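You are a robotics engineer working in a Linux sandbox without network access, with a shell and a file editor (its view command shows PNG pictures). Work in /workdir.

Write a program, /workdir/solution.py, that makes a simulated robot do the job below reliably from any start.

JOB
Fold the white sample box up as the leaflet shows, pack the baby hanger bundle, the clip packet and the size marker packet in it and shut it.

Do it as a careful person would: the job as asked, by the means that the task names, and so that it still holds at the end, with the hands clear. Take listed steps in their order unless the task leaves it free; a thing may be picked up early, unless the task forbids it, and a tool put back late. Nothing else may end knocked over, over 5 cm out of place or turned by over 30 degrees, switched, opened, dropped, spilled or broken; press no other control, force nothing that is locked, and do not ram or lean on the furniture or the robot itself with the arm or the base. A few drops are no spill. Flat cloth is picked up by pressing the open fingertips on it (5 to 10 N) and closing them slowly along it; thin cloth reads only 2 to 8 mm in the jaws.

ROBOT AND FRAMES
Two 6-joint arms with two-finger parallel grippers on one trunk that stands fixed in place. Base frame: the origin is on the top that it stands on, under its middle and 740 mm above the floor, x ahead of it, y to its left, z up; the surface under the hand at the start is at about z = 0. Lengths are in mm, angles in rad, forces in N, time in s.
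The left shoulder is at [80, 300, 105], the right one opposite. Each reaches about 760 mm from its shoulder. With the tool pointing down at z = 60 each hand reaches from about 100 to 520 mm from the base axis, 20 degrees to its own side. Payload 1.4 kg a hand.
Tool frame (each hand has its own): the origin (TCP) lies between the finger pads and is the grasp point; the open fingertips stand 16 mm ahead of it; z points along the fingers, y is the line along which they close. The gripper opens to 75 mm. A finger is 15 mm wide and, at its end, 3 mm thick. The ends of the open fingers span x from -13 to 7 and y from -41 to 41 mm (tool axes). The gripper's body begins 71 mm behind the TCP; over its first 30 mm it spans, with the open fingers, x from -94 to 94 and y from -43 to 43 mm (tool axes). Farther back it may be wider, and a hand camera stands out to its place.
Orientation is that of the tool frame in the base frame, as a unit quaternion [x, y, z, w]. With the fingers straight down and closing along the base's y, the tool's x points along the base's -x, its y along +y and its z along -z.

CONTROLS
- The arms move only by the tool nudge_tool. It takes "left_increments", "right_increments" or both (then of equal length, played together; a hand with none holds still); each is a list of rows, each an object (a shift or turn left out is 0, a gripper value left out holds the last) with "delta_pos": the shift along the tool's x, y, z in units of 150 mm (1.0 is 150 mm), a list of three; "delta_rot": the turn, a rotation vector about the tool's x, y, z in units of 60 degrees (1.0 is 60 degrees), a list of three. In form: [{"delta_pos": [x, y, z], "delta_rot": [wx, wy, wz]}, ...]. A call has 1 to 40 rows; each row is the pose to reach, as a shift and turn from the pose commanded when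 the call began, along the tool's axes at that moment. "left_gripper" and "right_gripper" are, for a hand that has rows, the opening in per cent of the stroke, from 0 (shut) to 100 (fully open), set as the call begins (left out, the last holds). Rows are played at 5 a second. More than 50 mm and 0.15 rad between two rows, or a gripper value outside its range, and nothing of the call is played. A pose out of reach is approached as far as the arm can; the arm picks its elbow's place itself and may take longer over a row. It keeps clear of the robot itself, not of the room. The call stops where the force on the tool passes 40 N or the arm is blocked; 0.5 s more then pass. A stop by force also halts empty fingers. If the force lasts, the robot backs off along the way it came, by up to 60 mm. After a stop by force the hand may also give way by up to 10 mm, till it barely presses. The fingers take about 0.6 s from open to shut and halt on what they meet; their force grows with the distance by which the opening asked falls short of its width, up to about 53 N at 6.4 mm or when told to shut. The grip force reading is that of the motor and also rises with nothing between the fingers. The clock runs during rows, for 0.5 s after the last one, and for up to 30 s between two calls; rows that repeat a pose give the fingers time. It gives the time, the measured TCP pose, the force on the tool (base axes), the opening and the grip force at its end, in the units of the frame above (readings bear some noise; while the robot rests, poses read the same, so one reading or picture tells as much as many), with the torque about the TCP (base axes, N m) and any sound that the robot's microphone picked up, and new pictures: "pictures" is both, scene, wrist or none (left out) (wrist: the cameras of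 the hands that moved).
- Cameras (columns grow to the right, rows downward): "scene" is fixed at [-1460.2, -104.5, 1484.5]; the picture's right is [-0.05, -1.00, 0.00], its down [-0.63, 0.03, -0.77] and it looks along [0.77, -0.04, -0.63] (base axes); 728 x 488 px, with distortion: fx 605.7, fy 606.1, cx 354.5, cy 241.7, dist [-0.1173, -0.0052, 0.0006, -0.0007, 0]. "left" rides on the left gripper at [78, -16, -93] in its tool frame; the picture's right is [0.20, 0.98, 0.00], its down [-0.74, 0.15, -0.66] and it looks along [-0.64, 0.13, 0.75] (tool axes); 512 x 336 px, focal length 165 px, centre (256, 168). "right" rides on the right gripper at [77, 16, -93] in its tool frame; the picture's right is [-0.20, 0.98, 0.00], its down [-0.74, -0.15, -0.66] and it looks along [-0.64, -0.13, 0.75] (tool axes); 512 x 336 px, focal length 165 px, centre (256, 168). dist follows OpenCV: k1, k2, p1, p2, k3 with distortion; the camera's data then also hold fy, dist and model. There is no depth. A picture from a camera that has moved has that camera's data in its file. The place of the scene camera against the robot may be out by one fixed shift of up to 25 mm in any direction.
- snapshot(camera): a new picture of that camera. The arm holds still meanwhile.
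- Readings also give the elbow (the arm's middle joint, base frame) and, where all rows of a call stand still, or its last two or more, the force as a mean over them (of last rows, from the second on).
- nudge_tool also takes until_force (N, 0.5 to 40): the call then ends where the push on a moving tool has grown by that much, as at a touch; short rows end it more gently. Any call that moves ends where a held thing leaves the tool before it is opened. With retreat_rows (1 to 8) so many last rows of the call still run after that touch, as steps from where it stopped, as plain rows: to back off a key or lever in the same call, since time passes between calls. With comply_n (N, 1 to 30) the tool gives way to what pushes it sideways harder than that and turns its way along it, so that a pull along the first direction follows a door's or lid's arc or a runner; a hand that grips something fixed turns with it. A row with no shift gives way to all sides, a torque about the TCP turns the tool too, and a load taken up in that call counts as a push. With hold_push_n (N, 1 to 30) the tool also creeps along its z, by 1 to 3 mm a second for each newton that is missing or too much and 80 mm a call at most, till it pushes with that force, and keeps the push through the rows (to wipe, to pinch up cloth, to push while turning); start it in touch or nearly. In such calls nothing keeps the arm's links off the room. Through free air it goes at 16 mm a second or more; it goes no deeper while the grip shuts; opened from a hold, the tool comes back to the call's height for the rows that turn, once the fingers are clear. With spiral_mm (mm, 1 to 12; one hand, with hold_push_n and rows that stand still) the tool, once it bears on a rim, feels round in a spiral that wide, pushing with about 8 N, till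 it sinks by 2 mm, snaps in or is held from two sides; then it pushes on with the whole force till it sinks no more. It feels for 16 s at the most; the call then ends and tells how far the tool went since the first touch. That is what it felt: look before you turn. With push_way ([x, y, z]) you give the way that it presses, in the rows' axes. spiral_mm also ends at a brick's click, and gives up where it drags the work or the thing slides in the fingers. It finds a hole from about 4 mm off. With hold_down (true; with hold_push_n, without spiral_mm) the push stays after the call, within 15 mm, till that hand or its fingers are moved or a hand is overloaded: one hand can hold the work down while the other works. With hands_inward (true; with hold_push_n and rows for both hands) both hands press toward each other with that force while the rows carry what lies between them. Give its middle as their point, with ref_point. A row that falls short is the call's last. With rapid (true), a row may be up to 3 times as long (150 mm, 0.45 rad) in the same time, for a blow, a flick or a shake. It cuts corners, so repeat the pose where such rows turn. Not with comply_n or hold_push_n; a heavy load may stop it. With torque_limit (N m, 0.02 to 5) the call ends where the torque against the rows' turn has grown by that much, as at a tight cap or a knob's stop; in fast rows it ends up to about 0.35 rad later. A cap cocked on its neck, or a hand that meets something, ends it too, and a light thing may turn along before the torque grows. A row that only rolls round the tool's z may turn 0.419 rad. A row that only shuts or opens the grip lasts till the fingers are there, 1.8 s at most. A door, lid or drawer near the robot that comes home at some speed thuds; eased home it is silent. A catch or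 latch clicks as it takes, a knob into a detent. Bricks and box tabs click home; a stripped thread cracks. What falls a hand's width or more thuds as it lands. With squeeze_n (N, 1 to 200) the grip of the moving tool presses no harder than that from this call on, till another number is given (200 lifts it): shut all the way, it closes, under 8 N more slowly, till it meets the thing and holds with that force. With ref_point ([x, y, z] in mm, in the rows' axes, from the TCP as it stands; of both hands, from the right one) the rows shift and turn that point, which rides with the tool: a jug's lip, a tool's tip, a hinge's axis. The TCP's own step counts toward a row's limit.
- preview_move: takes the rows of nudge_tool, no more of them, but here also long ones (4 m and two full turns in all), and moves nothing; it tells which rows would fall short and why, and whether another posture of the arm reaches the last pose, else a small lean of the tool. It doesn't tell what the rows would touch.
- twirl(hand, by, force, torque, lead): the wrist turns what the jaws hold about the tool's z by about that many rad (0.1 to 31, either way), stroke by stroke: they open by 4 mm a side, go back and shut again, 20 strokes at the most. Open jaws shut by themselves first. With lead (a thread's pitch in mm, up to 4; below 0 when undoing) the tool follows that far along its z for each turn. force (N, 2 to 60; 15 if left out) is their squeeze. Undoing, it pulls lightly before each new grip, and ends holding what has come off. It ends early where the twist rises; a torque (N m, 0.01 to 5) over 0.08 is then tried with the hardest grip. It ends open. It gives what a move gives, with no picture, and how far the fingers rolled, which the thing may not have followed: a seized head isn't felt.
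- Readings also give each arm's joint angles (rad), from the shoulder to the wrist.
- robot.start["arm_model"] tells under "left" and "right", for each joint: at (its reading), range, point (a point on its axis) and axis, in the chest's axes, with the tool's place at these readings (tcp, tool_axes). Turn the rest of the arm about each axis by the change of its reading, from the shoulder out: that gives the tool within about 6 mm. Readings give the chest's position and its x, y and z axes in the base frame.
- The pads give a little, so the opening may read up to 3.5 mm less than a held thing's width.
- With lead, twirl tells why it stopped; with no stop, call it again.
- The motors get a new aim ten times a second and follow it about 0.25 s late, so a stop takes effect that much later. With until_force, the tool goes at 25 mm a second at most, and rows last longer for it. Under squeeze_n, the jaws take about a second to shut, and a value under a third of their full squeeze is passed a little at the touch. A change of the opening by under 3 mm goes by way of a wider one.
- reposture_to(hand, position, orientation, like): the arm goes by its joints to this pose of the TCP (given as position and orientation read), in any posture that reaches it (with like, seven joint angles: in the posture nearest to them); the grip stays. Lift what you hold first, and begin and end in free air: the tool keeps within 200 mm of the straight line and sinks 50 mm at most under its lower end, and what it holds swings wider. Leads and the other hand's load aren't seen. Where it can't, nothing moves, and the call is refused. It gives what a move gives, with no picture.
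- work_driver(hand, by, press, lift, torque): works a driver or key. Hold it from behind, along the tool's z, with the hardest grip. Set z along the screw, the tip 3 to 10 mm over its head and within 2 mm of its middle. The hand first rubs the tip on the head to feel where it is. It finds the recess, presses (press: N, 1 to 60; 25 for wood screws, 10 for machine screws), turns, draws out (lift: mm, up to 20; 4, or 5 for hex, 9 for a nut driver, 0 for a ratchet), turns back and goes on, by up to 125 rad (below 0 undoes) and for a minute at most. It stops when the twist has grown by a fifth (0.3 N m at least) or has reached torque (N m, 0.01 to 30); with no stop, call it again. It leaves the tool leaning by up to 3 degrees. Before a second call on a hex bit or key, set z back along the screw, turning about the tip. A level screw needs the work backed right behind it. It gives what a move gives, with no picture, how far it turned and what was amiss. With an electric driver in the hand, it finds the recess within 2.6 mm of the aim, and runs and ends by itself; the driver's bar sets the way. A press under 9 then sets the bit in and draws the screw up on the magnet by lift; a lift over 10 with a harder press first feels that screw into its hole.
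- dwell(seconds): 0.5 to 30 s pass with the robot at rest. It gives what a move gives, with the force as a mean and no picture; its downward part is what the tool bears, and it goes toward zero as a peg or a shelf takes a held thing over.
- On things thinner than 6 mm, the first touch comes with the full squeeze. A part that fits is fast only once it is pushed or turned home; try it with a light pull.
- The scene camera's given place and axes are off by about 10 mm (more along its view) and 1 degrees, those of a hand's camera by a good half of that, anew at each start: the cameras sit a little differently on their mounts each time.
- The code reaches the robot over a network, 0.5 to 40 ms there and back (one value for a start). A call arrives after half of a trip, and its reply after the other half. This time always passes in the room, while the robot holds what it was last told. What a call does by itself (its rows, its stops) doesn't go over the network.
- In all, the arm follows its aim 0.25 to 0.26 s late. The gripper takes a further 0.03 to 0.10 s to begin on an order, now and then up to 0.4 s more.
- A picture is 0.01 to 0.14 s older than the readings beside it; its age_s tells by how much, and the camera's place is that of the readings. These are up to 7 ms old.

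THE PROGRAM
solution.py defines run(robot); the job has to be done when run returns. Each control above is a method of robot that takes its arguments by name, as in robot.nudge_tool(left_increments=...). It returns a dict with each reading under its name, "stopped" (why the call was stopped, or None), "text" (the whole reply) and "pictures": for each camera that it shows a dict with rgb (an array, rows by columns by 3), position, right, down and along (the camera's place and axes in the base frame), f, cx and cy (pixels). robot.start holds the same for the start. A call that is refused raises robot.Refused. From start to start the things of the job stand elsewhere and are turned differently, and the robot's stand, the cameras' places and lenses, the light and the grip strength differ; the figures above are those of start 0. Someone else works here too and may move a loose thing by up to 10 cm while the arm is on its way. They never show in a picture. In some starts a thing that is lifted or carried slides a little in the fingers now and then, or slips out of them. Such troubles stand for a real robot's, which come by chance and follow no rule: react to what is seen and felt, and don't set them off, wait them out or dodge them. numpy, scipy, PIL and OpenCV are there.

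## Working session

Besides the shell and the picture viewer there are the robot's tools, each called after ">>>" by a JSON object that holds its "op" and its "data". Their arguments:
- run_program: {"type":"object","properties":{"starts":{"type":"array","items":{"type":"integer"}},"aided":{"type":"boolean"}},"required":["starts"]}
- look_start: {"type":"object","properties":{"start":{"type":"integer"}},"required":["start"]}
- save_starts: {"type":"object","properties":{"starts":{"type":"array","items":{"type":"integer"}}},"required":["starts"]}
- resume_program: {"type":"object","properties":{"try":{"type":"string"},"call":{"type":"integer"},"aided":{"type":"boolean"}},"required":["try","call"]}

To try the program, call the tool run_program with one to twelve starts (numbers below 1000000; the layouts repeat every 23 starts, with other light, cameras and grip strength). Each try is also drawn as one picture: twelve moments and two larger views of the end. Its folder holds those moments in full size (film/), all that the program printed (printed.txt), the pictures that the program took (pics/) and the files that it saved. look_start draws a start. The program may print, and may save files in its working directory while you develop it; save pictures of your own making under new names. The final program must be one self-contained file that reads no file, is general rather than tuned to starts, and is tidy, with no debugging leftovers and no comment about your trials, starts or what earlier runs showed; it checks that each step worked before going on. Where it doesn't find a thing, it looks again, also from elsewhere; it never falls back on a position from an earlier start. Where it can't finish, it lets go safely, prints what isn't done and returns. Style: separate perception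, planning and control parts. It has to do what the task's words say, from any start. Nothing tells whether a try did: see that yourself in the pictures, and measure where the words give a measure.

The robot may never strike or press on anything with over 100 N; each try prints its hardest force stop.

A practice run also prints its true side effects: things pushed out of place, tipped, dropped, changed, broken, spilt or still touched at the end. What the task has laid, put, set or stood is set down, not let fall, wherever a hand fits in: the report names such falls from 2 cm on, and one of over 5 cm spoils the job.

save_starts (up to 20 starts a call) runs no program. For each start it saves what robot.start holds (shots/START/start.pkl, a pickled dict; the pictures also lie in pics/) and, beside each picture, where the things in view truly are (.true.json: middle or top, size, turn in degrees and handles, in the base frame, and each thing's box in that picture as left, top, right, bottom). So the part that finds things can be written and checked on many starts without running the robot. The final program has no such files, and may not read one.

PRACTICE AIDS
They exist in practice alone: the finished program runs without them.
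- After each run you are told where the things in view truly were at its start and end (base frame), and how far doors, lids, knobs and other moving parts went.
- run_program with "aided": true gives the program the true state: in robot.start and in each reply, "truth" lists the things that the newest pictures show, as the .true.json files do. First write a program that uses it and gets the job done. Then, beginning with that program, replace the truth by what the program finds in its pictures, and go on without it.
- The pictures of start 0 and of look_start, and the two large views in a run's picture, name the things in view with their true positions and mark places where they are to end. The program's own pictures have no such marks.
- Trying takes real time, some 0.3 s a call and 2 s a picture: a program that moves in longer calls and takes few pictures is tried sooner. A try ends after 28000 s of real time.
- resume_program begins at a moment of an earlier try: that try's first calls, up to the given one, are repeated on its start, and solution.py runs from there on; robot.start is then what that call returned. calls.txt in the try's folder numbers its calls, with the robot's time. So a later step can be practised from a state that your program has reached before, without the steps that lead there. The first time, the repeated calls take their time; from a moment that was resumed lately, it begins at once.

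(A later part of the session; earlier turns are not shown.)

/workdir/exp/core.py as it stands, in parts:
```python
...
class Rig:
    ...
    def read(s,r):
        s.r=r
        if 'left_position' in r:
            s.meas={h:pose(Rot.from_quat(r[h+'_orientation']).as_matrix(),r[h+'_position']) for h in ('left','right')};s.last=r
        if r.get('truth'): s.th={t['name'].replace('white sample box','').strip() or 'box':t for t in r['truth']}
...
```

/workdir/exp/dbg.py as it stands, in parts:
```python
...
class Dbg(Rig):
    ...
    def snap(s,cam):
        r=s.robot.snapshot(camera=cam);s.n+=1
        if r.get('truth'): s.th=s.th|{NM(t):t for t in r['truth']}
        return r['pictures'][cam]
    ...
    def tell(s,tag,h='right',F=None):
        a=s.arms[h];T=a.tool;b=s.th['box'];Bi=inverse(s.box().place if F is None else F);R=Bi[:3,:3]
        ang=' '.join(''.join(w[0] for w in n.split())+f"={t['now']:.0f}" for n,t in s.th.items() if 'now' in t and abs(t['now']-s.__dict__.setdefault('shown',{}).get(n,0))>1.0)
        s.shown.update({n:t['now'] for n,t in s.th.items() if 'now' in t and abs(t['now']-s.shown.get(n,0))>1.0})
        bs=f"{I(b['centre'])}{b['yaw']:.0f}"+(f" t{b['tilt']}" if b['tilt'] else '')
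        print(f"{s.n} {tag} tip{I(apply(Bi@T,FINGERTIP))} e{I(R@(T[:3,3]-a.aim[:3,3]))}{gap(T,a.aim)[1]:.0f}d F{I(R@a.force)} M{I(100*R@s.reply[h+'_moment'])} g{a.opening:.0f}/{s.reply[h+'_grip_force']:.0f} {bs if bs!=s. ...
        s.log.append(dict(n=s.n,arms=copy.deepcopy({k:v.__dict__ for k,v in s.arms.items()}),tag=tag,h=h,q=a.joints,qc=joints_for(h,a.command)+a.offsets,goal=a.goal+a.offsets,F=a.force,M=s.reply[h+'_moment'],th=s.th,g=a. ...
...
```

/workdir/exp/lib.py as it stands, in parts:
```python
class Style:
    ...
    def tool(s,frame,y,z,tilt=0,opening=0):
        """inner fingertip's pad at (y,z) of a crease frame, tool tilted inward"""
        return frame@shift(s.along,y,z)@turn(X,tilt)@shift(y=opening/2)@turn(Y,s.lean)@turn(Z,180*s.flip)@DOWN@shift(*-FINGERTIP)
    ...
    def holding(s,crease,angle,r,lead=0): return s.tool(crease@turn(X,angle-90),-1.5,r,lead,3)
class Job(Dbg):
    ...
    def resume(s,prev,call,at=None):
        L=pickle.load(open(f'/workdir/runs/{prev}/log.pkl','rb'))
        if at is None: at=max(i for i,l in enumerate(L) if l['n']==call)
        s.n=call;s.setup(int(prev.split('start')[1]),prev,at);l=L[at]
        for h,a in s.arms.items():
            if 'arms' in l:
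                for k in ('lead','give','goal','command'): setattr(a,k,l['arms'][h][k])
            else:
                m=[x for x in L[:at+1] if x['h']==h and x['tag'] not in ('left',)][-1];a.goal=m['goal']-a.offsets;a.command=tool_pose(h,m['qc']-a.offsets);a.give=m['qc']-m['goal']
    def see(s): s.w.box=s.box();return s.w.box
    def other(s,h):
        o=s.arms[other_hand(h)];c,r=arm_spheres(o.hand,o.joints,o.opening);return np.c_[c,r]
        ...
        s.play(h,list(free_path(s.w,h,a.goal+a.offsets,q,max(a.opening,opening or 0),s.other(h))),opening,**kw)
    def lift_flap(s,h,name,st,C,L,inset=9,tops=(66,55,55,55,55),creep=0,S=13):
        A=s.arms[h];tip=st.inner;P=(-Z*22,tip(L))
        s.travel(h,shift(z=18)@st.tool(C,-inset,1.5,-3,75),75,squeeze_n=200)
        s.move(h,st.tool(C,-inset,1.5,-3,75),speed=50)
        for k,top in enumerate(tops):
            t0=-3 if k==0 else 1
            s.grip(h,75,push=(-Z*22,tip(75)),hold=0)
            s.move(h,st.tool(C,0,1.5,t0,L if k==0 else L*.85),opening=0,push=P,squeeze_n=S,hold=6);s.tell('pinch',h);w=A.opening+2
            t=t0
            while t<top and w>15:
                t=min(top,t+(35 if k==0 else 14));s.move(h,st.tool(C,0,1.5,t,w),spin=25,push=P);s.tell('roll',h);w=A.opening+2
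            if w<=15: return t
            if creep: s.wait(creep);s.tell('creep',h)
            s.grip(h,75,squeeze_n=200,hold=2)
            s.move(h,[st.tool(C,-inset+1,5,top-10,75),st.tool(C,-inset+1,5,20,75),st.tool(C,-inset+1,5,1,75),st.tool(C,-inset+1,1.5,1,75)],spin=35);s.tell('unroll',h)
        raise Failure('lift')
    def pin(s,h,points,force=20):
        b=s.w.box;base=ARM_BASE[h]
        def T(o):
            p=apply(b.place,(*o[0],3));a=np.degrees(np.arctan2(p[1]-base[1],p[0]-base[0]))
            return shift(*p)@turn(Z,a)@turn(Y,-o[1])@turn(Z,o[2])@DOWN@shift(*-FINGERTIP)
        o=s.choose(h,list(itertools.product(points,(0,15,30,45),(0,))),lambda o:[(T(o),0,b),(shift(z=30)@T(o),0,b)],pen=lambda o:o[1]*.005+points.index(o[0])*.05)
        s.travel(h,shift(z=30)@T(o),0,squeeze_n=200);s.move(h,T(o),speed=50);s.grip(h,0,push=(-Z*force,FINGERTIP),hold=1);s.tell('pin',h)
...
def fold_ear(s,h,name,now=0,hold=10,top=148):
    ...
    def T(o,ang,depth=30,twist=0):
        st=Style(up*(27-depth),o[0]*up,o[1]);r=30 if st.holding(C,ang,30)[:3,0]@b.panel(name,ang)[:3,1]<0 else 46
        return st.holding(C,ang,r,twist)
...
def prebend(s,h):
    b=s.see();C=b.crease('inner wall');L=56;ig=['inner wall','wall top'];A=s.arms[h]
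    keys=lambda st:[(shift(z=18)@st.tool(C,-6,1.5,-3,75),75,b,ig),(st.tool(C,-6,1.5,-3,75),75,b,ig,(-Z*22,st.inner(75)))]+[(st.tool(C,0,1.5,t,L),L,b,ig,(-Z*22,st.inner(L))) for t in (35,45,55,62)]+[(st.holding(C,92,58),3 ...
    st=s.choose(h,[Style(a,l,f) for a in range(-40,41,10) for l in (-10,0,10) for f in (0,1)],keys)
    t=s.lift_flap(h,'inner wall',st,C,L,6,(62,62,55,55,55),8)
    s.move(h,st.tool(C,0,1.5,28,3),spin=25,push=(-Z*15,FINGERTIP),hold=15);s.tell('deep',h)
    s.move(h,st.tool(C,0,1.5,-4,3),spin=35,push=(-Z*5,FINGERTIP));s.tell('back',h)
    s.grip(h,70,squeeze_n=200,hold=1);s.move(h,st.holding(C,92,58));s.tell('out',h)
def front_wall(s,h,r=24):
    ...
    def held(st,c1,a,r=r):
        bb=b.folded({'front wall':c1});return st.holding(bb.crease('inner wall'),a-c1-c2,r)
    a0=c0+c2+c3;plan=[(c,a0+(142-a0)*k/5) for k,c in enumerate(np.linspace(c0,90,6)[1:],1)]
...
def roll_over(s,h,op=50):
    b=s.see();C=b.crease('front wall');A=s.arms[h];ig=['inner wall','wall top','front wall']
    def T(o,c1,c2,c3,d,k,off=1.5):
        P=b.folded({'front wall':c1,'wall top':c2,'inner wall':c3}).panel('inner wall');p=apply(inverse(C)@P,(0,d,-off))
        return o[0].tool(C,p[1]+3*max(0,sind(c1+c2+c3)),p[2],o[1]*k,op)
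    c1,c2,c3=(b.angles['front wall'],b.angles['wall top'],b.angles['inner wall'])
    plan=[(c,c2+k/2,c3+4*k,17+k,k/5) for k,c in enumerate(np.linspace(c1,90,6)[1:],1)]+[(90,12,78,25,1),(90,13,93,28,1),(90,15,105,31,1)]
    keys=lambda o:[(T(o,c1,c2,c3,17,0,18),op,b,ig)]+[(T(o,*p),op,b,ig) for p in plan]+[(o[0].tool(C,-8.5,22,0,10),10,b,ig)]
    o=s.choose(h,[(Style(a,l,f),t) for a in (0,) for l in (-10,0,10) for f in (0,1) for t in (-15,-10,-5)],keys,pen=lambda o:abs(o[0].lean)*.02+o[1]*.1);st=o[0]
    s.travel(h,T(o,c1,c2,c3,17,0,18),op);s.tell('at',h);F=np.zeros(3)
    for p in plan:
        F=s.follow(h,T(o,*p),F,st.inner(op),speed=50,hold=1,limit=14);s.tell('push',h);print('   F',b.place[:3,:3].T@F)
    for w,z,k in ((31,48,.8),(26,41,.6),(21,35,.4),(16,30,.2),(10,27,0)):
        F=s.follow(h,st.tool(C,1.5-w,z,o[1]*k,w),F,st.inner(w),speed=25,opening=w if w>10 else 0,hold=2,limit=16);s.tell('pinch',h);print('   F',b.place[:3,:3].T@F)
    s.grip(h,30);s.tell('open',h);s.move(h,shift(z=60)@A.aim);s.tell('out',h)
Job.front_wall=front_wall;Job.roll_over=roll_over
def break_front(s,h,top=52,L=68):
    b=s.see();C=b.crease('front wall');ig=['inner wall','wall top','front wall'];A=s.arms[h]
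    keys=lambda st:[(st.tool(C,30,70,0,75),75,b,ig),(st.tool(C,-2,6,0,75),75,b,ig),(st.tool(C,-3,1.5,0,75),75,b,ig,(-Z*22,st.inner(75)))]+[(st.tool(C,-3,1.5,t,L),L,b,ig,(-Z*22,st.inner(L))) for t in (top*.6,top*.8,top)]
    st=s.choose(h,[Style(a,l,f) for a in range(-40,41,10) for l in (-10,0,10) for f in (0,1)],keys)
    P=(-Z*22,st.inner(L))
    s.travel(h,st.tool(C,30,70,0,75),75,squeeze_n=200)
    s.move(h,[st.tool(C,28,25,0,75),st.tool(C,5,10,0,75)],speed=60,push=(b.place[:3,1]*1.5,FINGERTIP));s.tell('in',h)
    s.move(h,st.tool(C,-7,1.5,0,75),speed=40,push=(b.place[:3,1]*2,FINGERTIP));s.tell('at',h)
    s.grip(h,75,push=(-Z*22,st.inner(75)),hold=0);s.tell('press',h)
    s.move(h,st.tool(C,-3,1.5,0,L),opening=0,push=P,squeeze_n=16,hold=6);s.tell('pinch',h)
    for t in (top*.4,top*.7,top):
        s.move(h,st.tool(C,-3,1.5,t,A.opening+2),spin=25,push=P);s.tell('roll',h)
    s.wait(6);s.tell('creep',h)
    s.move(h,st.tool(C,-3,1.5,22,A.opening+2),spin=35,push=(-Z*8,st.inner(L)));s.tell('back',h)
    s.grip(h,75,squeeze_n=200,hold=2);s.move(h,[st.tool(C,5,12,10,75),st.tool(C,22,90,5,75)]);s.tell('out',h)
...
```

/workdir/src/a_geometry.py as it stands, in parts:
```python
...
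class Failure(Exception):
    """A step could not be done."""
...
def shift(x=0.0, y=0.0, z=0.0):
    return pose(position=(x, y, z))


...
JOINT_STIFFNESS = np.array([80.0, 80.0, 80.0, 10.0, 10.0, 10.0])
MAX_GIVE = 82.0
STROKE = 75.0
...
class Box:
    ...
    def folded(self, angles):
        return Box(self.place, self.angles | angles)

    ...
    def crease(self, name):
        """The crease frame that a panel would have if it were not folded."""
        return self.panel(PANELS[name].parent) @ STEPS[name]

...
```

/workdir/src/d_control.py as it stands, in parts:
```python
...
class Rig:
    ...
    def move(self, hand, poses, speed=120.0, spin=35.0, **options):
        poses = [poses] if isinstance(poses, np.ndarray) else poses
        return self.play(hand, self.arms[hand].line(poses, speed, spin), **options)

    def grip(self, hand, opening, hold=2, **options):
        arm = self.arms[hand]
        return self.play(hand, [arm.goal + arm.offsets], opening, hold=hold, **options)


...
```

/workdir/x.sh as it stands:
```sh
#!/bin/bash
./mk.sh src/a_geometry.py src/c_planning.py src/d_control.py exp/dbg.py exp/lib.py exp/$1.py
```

```bash
cd /workdir
python3 - <<'E'
s=open('exp/lib.py').read()
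s=s.replace("b=s.see();C=b.crease('inner wall');L=56;ig","b=s.see();C=b.crease('wall top')@shift(y=-1);L=64;ig")
s=s.replace("t=s.lift_flap(h,'inner wall',st,C,L,6,(62,62,55,55,55),8)","t=s.lift_flap(h,'inner wall',st,C,L,4,(60,60,55,55,55),6)")
s=s.replace("s.move(h,st.holding(C,92,58));s.tell('out',h)","s.move(h,st.holding(C,92,66));s.tell('out',h)")
s=s.replace("def break_front(s,h,top=52,L=68)","def break_front(s,h,top=50,L=63)")
s=s.replace("""        bb=b.folded({'front wall':c1});return st.holding(bb.crease('inner wall'),a-c1-c2,r)""","""        bb=b.folded({'front wall':c1});return st.holding(bb.crease('wall top'),a-c1,r+7)""")
s=s.replace("""plan=[(c,c2+k/2,c3+4*k,17+k,k/5) for k,c in enumerate(np.linspace(c1,90,6)[1:],1)]+[(90,12,78,25,1),(90,13,93,28,1),(90,15,105,31,1)]""","""plan=[(c,c2+4*k,c3+k/2,11+k,k/5) for k,c in enumerate(np.linspace(c1,90,6)[1:],1)]+[(90,82,8,19,1),(90,94,12,22,1),(90,100,20,25,1)]""")
s=s.replace("T(o,c1,c2,c3,17,0,18)","T(o,c1,c2,c3,11,0,18)")
s=s.replace("""((31,48,.8),(26,41,.6),(21,35,.4),(16,30,.2),(10,27,0))""","""((33,42,.8),(29,33,.6),(24,24,.4),(18,18,.2),(10,16,0))""")
s=s.replace("""opening=w if w>10 else 0,hold=2,limit=16)""","""opening=w if w>10 else 0,hold=2 if w>10 else 10,limit=16)""")
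s=s.replace("""    s.grip(h,30);s.tell('open',h);s.move(h,shift(z=60)@A.aim);s.tell('out',h)
Job.front_wall""","""    s.grip(h,30);s.tell('open',h)
Job.front_wall""")
open('exp/lib.py','w').write(s)
E
cat > exp/x17.py <<'E'
def main(robot):
    g=Job(robot);g.resume('031_start12',107,4);h='right';A=g.arms[h];g.tell('s')
    g.prebend(h);g.see()
    if g.see().angles['wall top']<30: return
    g.pin('left',[(50,240),(80,200),(0,240),(80,280)],25)
    for n in ('right front ear','left front ear'):
        for k in range(3):
            if g.fold_ear(h,n,g.see().angles[n],hold=20): break
    g.tell('ears');g.break_front(h);g.front_wall(h);g.roll_over(h);g.snap('right');g.tell('end')
E
python3 - <<'E'
s=open('exp/lib.py').read()
s=s.replace("m=[x for x in L[:at+1] if x['h']==h and x['tag'] not in ('left',)][-1];a.goal","m=[x for x in L[:at+1] if x['h']==h and x['tag'] not in ('left',)]\n                if not m: continue\n                m=m[-1];a.goal")
open('exp/lib.py','w').write(s)
E
./x.sh x17; python3 -c "
import pickle
print([ (i,l['tag']) for i,l in enumerate(pickle.load(open('runs/031_start12/log.pkl','rb')))][:6])"; sed -n '103,108p' runs/031_start12/calls.txt
```

```text
[(0, 's'), (1, 'over'), (2, 'held'), (3, 'carried'), (4, 'out'), (5, 'pinch')]
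103 302.2 s dwell
104 305.0 s nudge_tool
105 306.5 s nudge_tool
106 307.6 s nudge_tool
107 308.8 s nudge_tool
108 315.0 s nudge_tool
```

>>> {"op": "resume_program", "data": {"try": "031_start12", "call": 107, "aided": true}}

```text
start 12: the program ran to its end; ended at 332 s after 11 calls; force stops 0; side effects: none; picture: runs/038_start12/film.png
truly, at the start (base frame, mm): white sample box middle [320.0, -315.0, 2.0], turned 53.0 degrees; baby hanger bundle middle [210.0, 102.0, 8.0], turned 49.0 degrees; white sample box inside top [319.0, -314.0, 3.0], turned 53.0 degrees; clip packet middle [310.0, 314.0, 9.0], turned -21.0 degrees; size marker packet middle [537.0, -549.0, 9.0], turned -139.0 degrees; white sample box right side middle [405.0, -203.0, 2.0], turned to 0.0 degrees (shut 90.0, open 0.0); white sample box front wall middle [417.0, -388.0, 2.0], turned to -0.0 degrees (shut 90.0, open 0.0); white sample box right front ear middle [499.0, -274.0, 2.0], turned to -0.0 degrees (shut 90.0, open 0.0); white sample box wall top middle [443.0, -408.0, 2.0], turned to -0.0 degrees (shut 90.0, open 0.0); white sample box inner wall middle [468.0, -427.0, 2.0], turned to -0.0 degrees (shut 90.0, open 0.0); white sample box back wall middle [224.0, -242.0, 2.0], turned to -0.0 degrees (shut 90.0, open 0.0); white sample box right back ear middle [311.0, -132.0, 2.0], turned to 0.0 degrees (shut 90.0, open 0.0); leaflet middle [572.0, -137.0, 133.0], turned -34.0 degrees; white sample box left side middle [236.0, -427.0, 2.0], turned to 0.0 degrees (shut 90.0, open 0.0); white sample box left front ear middle [330.0, -498.0, 2.0], turned to -0.0 degrees (shut 90.0, open 0.0); white sample box left back ear middle [142.0, -356.0, 2.0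], turned to 0.0 degrees (shut 90.0, open 0.0)
truly, at the end (base frame, mm): white sample box middle [322.0, -421.0, 2.0], turned 46.0 degrees; baby hanger bundle middle [210.0, 102.0, 8.0], turned 49.0 degrees; white sample box inside top [321.0, -420.0, 3.0], turned 46.0 degrees; clip packet middle [310.0, 314.0, 9.0], turned -21.0 degrees; size marker packet middle [537.0, -549.0, 9.0], turned -139.0 degrees; white sample box front wall middle [409.0, -504.0, 2.0], turned to -0.2 degrees (shut 90.0, open 0.0); white sample box wall top middle [433.0, -527.0, 2.0], turned to 2.2 degrees (shut 90.0, open 0.0); white sample box inner wall middle [456.0, -549.0, 2.0], turned to -1.3 degrees (shut 90.0, open 0.0); white sample box right front ear middle [490.0, -414.0, 30.0], turned to -15.4 degrees (shut 90.0, open 0.0); white sample box left front ear middle [320.0, -590.0, 31.0], turned to -23.7 degrees (shut 90.0, open 0.0); white sample box right side middle [400.0, -339.0, 31.0], turned to 87.2 degrees (shut 90.0, open 0.0); white sample box left side middle [245.0, -502.0, 31.0], turned to 89.0 degrees (shut 90.0, open 0.0); white sample box back wall middle [235.0, -337.0, 2.0], turned to 0.0 degrees (shut 90.0, open 0.0); white sample box right back ear middle [321.0, -253.0, 30.0], turned to -15.6 degrees (shut 90.0, open 0.0); white sample box left back ear middle [153.0, -431.0, 30.0], turned to -23.9 degrees (shut 90.0, open 0.0); white sample box lid middle [151.0, -258.0, 2.0], turned to 0.0 degrees (shut 90.0, open 0.0)
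truly, parts that move: white sample box right side turns from 90 (shut) to 0 (open) degrees: 0 at the start, 0 to 149.4 on the way, 87.2 at the end; white sample box front wall turns from 90 (shut) to 0 (open) degrees: -0 at the start, -0.2 to 0.1 on the way, -0.2 at the end; white sample box right front ear turns from 90 (shut) to 0 (open) degrees: -0 at the start, -33.1 to -0 on the way, -15.4 at the end; white sample box wall top turns from 90 (shut) to 0 (open) degrees: -0 at the start, -0 to 2.4 on the way, 2.2 at the end; white sample box inner wall turns from 90 (shut) to 0 (open) degrees: -0 at the start, -1.3 to -0 on the way, -1.3 at the end; white sample box back wall turns from 90 (shut) to 0 (open) degrees: -0 at the start, -0 to 0.8 on the way, 0 at the end; white sample box right back ear turns from 90 (shut) to 0 (open) degrees: 0 at the start, -33.5 to 0 on the way, -15.6 at the end; white sample box left side turns from 90 (shut) to 0 (open) degrees: 0 at the start, 0 to 89.1 on the way, 89 at the end
108 s tip[112 13 81] e[2 -5 -3]1d F[-1 0 -3] M[0 -7 4] g20/0 [302 -399 2]46 rs=87 rbe=-16 rfe=-15 ls=89 lbe=-24 lfe=-24
  choose right (s-10 l0 f1) cost 0.7 margin 10 clear 8 own 29
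112 pinch tip[10 -182 -1] e[0 -5 -2]1d F[1 -2 20] M[46 7 -7] g64/11 [305 -402 2]46 
113 roll tip[11 -173 13] e[1 3 -7]1d F[1 -3 13] M[28 -4 8] g53/0 [303 -400 2]46 wt=2 iw=-1
114 roll tip[9 -150 5] e[-1 7 -21]4d F[-1 0 8] M[-4 -8 5] g5/0 [305 -402 2]46 
115 deep tip[9 -148 -2] e[-2 -2 -5]1d F[0 3 12] M[-23 5 4] g0/16 [304 -402 2]46 
116 back tip[10 -153 2] e[-1 -6 -1]2d F[-2 6 2] M[-8 2 -8] g0/16  
118 out tip[11 -119 64] e[-1 -3 -3]0d F[0 1 -1] M[-4 -6 3] g70/0 [322 -421 2]46
```

```bash
cd /workdir; cut -c1-150 runs/038_start12/printed.txt | head -60
```

```text
108 s tip[112 13 81] e[2 -5 -3]1d F[-1 0 -3] M[0 -7 4] g20/0 [302 -399 2]46 rs=87 rbe=-16 rfe=-15 ls=89 lbe=-24 lfe=-24
  choose right (s-10 l0 f1) cost 0.7 margin 10 clear 8 own 29
112 pinch tip[10 -182 -1] e[0 -5 -2]1d F[1 -2 20] M[46 7 -7] g64/11 [305 -402 2]46 
113 roll tip[11 -173 13] e[1 3 -7]1d F[1 -3 13] M[28 -4 8] g53/0 [303 -400 2]46 wt=2 iw=-1
114 roll tip[9 -150 5] e[-1 7 -21]4d F[-1 0 8] M[-4 -8 5] g5/0 [305 -402 2]46 
115 deep tip[9 -148 -2] e[-2 -2 -5]1d F[0 3 12] M[-23 5 4] g0/16 [304 -402 2]46 
116 back tip[10 -153 2] e[-1 -6 -1]2d F[-2 6 2] M[-8 2 -8] g0/16  
118 out tip[11 -119 64] e[-1 -3 -3]0d F[0 1 -1] M[-4 -6 3] g70/0 [322 -421 2]46 
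```

```bash
cd /workdir; python3 - <<'E'
s=open('exp/lib.py').read()
s=s.replace("creep=0,S=13):","creep=0,S=11,S2=20):")
s=s.replace("spin=25,push=P);s.tell('roll',h);w=A.opening+2\n            if w<=15","spin=25,push=P,squeeze_n=S2 if k==0 else 14);s.tell('roll',h);w=A.opening+2\n            if w<=15")
open('exp/lib.py','w').write(s)
E
grep -n "S2" exp/lib.py | cut -c1-80; ./x.sh x17
```

```text
47:    def lift_flap(s,h,name,st,C,L,inset=9,tops=(66,55,55,55,55),creep=0,S=11,
57:                t=min(top,t+(35 if k==0 else 14));s.move(h,st.tool(C,0,1.5,t,
```

>>> {"op": "resume_program", "data": {"try": "031_start12", "call": 107, "aided": true}}

```text
start 12: the program ran to its end; ended at 332 s after 11 calls; force stops 0; side effects: none; picture: runs/039_start12/film.png
truly, at the start (base frame, mm): white sample box middle [320.0, -315.0, 2.0], turned 53.0 degrees; baby hanger bundle middle [210.0, 102.0, 8.0], turned 49.0 degrees; white sample box inside top [319.0, -314.0, 3.0], turned 53.0 degrees; clip packet middle [310.0, 314.0, 9.0], turned -21.0 degrees; size marker packet middle [537.0, -549.0, 9.0], turned -139.0 degrees; white sample box right side middle [405.0, -203.0, 2.0], turned to 0.0 degrees (shut 90.0, open 0.0); white sample box front wall middle [417.0, -388.0, 2.0], turned to -0.0 degrees (shut 90.0, open 0.0); white sample box right front ear middle [499.0, -274.0, 2.0], turned to -0.0 degrees (shut 90.0, open 0.0); white sample box wall top middle [443.0, -408.0, 2.0], turned to -0.0 degrees (shut 90.0, open 0.0); white sample box inner wall middle [468.0, -427.0, 2.0], turned to -0.0 degrees (shut 90.0, open 0.0); white sample box back wall middle [224.0, -242.0, 2.0], turned to -0.0 degrees (shut 90.0, open 0.0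); white sample box right back ear middle [311.0, -132.0, 2.0], turned to 0.0 degrees (shut 90.0, open 0.0); leaflet middle [572.0, -137.0, 133.0], turned -34.0 degrees; white sample box left side middle [236.0, -427.0, 2.0], turned to 0.0 degrees (shut 90.0, open 0.0); white sample box left front ear middle [330.0, -498.0, 2.0], turned to -0.0 degrees (shut 90.0, open 0.0); white sample box left back ear middle [142.0, -356.0, 2.0], turned to 0.0 degrees (shut 90.0, open 0.0)
truly, at the end (base frame, mm): white sample box middle [317.0, -415.0, 2.0], turned 46.0 degrees; baby hanger bundle middle [210.0, 102.0, 8.0], turned 49.0 degrees; white sample box inside top [315.0, -414.0, 3.0], turned 46.0 degrees; clip packet middle [310.0, 314.0, 9.0], turned -21.0 degrees; size marker packet middle [537.0, -549.0, 9.0], turned -139.0 degrees; white sample box front wall middle [404.0, -498.0, 2.0], turned to -0.1 degrees (shut 90.0, open 0.0); white sample box wall top middle [428.0, -521.0, 2.0], turned to -1.2 degrees (shut 90.0, open 0.0); white sample box inner wall middle [451.0, -543.0, 3.0], turned to 3.6 degrees (shut 90.0, open 0.0); white sample box right front ear middle [484.0, -408.0, 30.0], turned to -15.4 degrees (shut 90.0, open 0.0); white sample box left front ear middle [315.0, -584.0, 31.0], turned to -23.7 degrees (shut 90.0, open 0.0); white sample box right side middle [395.0, -333.0, 31.0], turned to 87.2 degrees (shut 90.0, open 0.0); white sample box left side middle [239.0, -496.0, 31.0], turned to 89.0 degrees (shut 90.0, open 0.0); white sample box back wall middle [229.0, -332.0, 2.0], turned to 0.1 degrees (shut 90.0, open 0.0); white sample box right back ear middle [316.0, -247.0, 30.0], turned to -15.6 degrees (shut 90.0, open 0.0); white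 sample box left back ear middle [148.0, -425.0, 30.0], turned to -23.9 degrees (shut 90.0, open 0.0); white sample box lid middle [146.0, -252.0, 2.0], turned to 0.0 degrees (shut 90.0, open 0.0)
truly, parts that move: white sample box right side turns from 90 (shut) to 0 (open) degrees: 0 at the start, 0 to 87.2 on the way, 87.2 at the end; white sample box front wall turns from 90 (shut) to 0 (open) degrees: -0 at the start, -0.1 to -0 on the way, -0.1 at the end; white sample box right front ear turns from 90 (shut) to 0 (open) degrees: -0 at the start, -15.4 to -0 on the way, -15.4 at the end; white sample box wall top turns from 90 (shut) to 0 (open) degrees: -0 at the start, -1.2 to 0.6 on the way, -1.2 at the end; white sample box inner wall turns from 90 (shut) to 0 (open) degrees: -0 at the start, -0 to 3.9 on the way, 3.6 at the end; white sample box back wall turns from 90 (shut) to 0 (open) degrees: -0 at the start, -0 to 0.1 on the way, 0.1 at the end; white sample box right back ear turns from 90 (shut) to 0 (open) degrees: 0 at the start, -15.6 to 0 on the way, -15.6 at the end; white sample box left side turns from 90 (shut) to 0 (open) degrees: 0 at the start, 0 to 89 on the way, 89 at the end
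108 s tip[112 13 81] e[2 -5 -3]1d F[-1 0 -3] M[0 -7 4] g20/0 [302 -399 2]46 rs=87 rbe=-16 rfe=-15 ls=89 lbe=-24 lfe=-24
  choose right (s-10 l0 f1) cost 0.7 margin 10 clear 8 own 29
112 pinch tip[10 -181 -1] e[0 -5 -2]1d F[1 -1 20] M[45 7 -4] g64/11 [305 -402 2]46 
113 roll tip[8 -174 11] e[0 4 -9]1d F[1 -4 12] M[18 -1 4] g44/0 [301 -399 2]47 iw=4
114 roll tip[9 -154 1] e[-2 6 -21]5d F[-1 -3 10] M[-2 -3 -1] g0/24 [301 -399 2]46 
115 deep tip[8 -154 -2] e[-2 -4 -5]1d F[-2 2 13] M[-21 6 3] g0/25  
116 back tip[9 -159 2] e[-1 -7 -1]3d F[-2 5 2] M[-10 2 -6] g0/25  
118 out tip[10 -128 65] e[-1 -3 -2]1d F[-1 -1 -1] M[0 -6 4] g70/0 [317 -415 2]46 wt=-1
```

```bash
cd /workdir; cut -c1-150 runs/039_start12/printed.txt | head -26
```

```text
108 s tip[112 13 81] e[2 -5 -3]1d F[-1 0 -3] M[0 -7 4] g20/0 [302 -399 2]46 rs=87 rbe=-16 rfe=-15 ls=89 lbe=-24 lfe=-24
  choose right (s-10 l0 f1) cost 0.7 margin 10 clear 8 own 29
112 pinch tip[10 -181 -1] e[0 -5 -2]1d F[1 -1 20] M[45 7 -4] g64/11 [305 -402 2]46 
113 roll tip[8 -174 11] e[0 4 -9]1d F[1 -4 12] M[18 -1 4] g44/0 [301 -399 2]47 iw=4
114 roll tip[9 -154 1] e[-2 6 -21]5d F[-1 -3 10] M[-2 -3 -1] g0/24 [301 -399 2]46 
115 deep tip[8 -154 -2] e[-2 -4 -5]1d F[-2 2 13] M[-21 6 3] g0/25  
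116 back tip[9 -159 2] e[-1 -7 -1]3d F[-2 5 2] M[-10 2 -6] g0/25  
118 out tip[10 -128 65] e[-1 -3 -2]1d F[-1 -1 -1] M[0 -6 4] g70/0 [317 -415 2]46 wt=-1
```

```bash
cd /workdir
python3 - <<'E'
s=open('exp/lib.py').read()
s=s.replace("""            t=t0
            while t<top and w>15:""","""            t=t0
            if k==0:
                w0=A.opening
                for t in (8,18,30): s.move(h,st.tool(C,0,1.5,t,w),spin=25,push=P,opening=w0-3.5,squeeze_n=S2);s.tell('lift',h)
                if A.opening<w0-3: raise Failure('slip')
                s.grip(h,0,push=P,squeeze_n=13,hold=0)
            while t<top and w>15:""").replace("squeeze_n=S2 if k==0 else 14","squeeze_n=14").replace("S=11,S2=20","S=9,S2=22").replace("P=(-Z*22,tip(L))","P=(-Z*28,tip(L))")
open('exp/lib.py','w').write(s)
E
sed -i 's/MAX_GIVE = 82.0/MAX_GIVE = 98.0/' src/a_geometry.py; sed -i "s/g{a.opening:.0f}/g{a.opening:.1f}/" exp/dbg.py; ./x.sh x17
```

```text
(no output)
```

>>> {"op": "resume_program", "data": {"try": "031_start12", "call": 107, "aided": true}}

```text
start 12: the program ran to its end; ended at 322 s after 8 calls; force stops 0; side effects: samples front is still touched; picture: runs/040_start12/film.png
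truly, at the start (base frame, mm): white sample box middle [320.0, -315.0, 2.0], turned 53.0 degrees; baby hanger bundle middle [210.0, 102.0, 8.0], turned 49.0 degrees; white sample box inside top [319.0, -314.0, 3.0], turned 53.0 degrees; clip packet middle [310.0, 314.0, 9.0], turned -21.0 degrees; size marker packet middle [537.0, -549.0, 9.0], turned -139.0 degrees; white sample box right side middle [405.0, -203.0, 2.0], turned to 0.0 degrees (shut 90.0, open 0.0); white sample box front wall middle [417.0, -388.0, 2.0], turned to -0.0 degrees (shut 90.0, open 0.0); white sample box right front ear middle [499.0, -274.0, 2.0], turned to -0.0 degrees (shut 90.0, open 0.0); white sample box wall top middle [443.0, -408.0, 2.0], turned to -0.0 degrees (shut 90.0, open 0.0); white sample box inner wall middle [468.0, -427.0, 2.0], turned to -0.0 degrees (shut 90.0, open 0.0); white sample box back wall middle [224.0, -242.0, 2.0], turned to -0.0 degrees (shut 90.0, open 0.0); white sample box right back ear middle [311.0, -132.0, 2.0], turned to 0.0 degrees (shut 90.0, open 0.0); leaflet middle [572.0, -137.0, 133.0], turned -34.0 degrees; white sample box left side middle [236.0, -427.0, 2.0], turned to 0.0 degrees (shut 90.0, open 0.0); white sample box left front ear middle [330.0, -498.0, 2.0], turned to -0.0 degrees (shut 90.0, open 0.0); white sample box left back ear middle [142.0, -356.0, 2.0], turned to 0.0 degrees (shut 90.0, open 0.0)
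truly, at the end (base frame, mm): white sample box middle [304.0, -401.0, 2.0], turned 46.0 degrees; baby hanger bundle middle [210.0, 102.0, 8.0], turned 49.0 degrees; white sample box inside top [303.0, -400.0, 3.0], turned 46.0 degrees; clip packet middle [310.0, 314.0, 9.0], turned -21.0 degrees; size marker packet middle [537.0, -549.0, 9.0], turned -139.0 degrees; white sample box wall top middle [415.0, -507.0, 1.0], turned to 0.9 degrees (shut 90.0, open 0.0); white sample box inner wall middle [438.0, -529.0, 2.0], turned to -0.0 degrees (shut 90.0, open 0.0); white sample box front wall middle [392.0, -485.0, 1.0], turned to -0.1 degrees (shut 90.0, open 0.0); white sample box right front ear middle [472.0, -394.0, 30.0], turned to -15.4 degrees (shut 90.0, open 0.0); white sample box left front ear middle [302.0, -570.0, 30.0], turned to -23.7 degrees (shut 90.0, open 0.0); white sample box right side middle [382.0, -320.0, 31.0], turned to 87.2 degrees (shut 90.0, open 0.0); white sample box left side middle [227.0, -482.0, 31.0], turned to 89.0 degrees (shut 90.0, open 0.0); white sample box back wall middle [217.0, -318.0, 2.0], turned to -0.0 degrees (shut 90.0, open 0.0); white sample box left back ear middle [136.0, -411.0, 30.0], turned to -23.9 degrees (shut 90.0, open 0.0); leaflet middle [572.0, -137.0, 133.0], turned -34.0 degrees; white sample box lid middle [133.0, -238.0, 2.0], turned to 0.0 degrees (shut 90.0, open 0.0)
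truly, parts that move: white sample box right side turns from 90 (shut) to 0 (open) degrees: 0 at the start, 0 to 87.2 on the way, 87.2 at the end; white sample box front wall turns from 90 (shut) to 0 (open) degrees: -0 at the start, -0.1 to -0 on the way, -0.1 at the end; white sample box right front ear turns from 90 (shut) to 0 (open) degrees: -0 at the start, -15.4 to -0 on the way, -15.4 at the end; white sample box wall top turns from 90 (shut) to 0 (open) degrees: -0 at the start, -0 to 0.9 on the way, 0.9 at the end; white sample box inner wall turns from 90 (shut) to 0 (open) degrees: -0 at the start, -0 to -0 on the way, -0 at the end; white sample box back wall turns from 90 (shut) to 0 (open) degrees: -0 at the start, -0 to -0 on the way, -0 at the end; white sample box right back ear turns from 90 (shut) to 0 (open) degrees: 0 at the start, -15.6 to 0 on the way, -15.6 at the end; white sample box left side turns from 90 (shut) to 0 (open) degrees: 0 at the start, 0 to 89 on the way, 89 at the end
108 s tip[112 13 81] e[2 -5 -3]1d F[-1 0 -3] M[0 -7 4] g20.1/0 [302 -399 2]46 rs=87 rbe=-16 rfe=-15 ls=89 lbe=-24 lfe=-24
  choose right (s-10 l0 f1) cost 0.7 margin 10 clear 8 own 27
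112 pinch tip[10 -184 -2] e[0 -6 -3]1d F[1 1 25] M[52 8 -2] g70.8/5 [304 -401 2]46 
113 lift tip[11 -178 2] e[1 3 -6]1d F[1 -3 25] M[83 1 10] g66.7/0  
114 lift tip[10 -175 7] e[0 5 -7]2d F[-1 -3 23] M[62 0 5] g66.6/0  
115 lift tip[10 -172 14] e[0 5 -6]2d F[1 -2 18] M[41 -4 16] g66.1/0  
FAIL slip
```

```bash
cd /workdir; ls; ls exp src runs; cat x.sh
```

```text
__pycache__
a1.py
a2.py
a3.py
a4.py
a5.py
a6.py
a7.py
a8.py
exp
lay.py
mk.sh
mont.py
pics
pv.py
runs
shots
solution.py
src
start0
topv.py
tr.py
v
x.sh
exp:
core.py
dbg.py
e1.py
e2.py
e3.py
fake.py
lib.py
x1.py
x10.py
x11.py
x12.py
x13.py
x14.py
x15.py
x16.py
x17.py
x2.py
x3.py
x4.py
x5.py
x6.py
x7.py
x8.py
x9.py

runs:
002_start1
004_start12
005_start12
006_start12
007_start12
008_start12
009_start12
010_start12
011_start12
012_start12
012_start13
012_start35
013_start12
014_start12
015_start12
016_start12
017_start12
018_start12
019_start12
020_start12
021_start12
022_start12
023_start12
024_start12
025_start12
026_start12
027_start12
028_start12
029_start12
030_start12
031_start12
032_start12
033_start12
034_start12
035_start12
036_start12
037_start12
038_start12
039_start12
040_start12

src:
a_geometry.py
c_planning.py
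d_control.py
#!/bin/bash
./mk.sh src/a_geometry.py src/c_planning.py src/d_control.py exp/dbg.py exp/lib.py exp/$1.py
```

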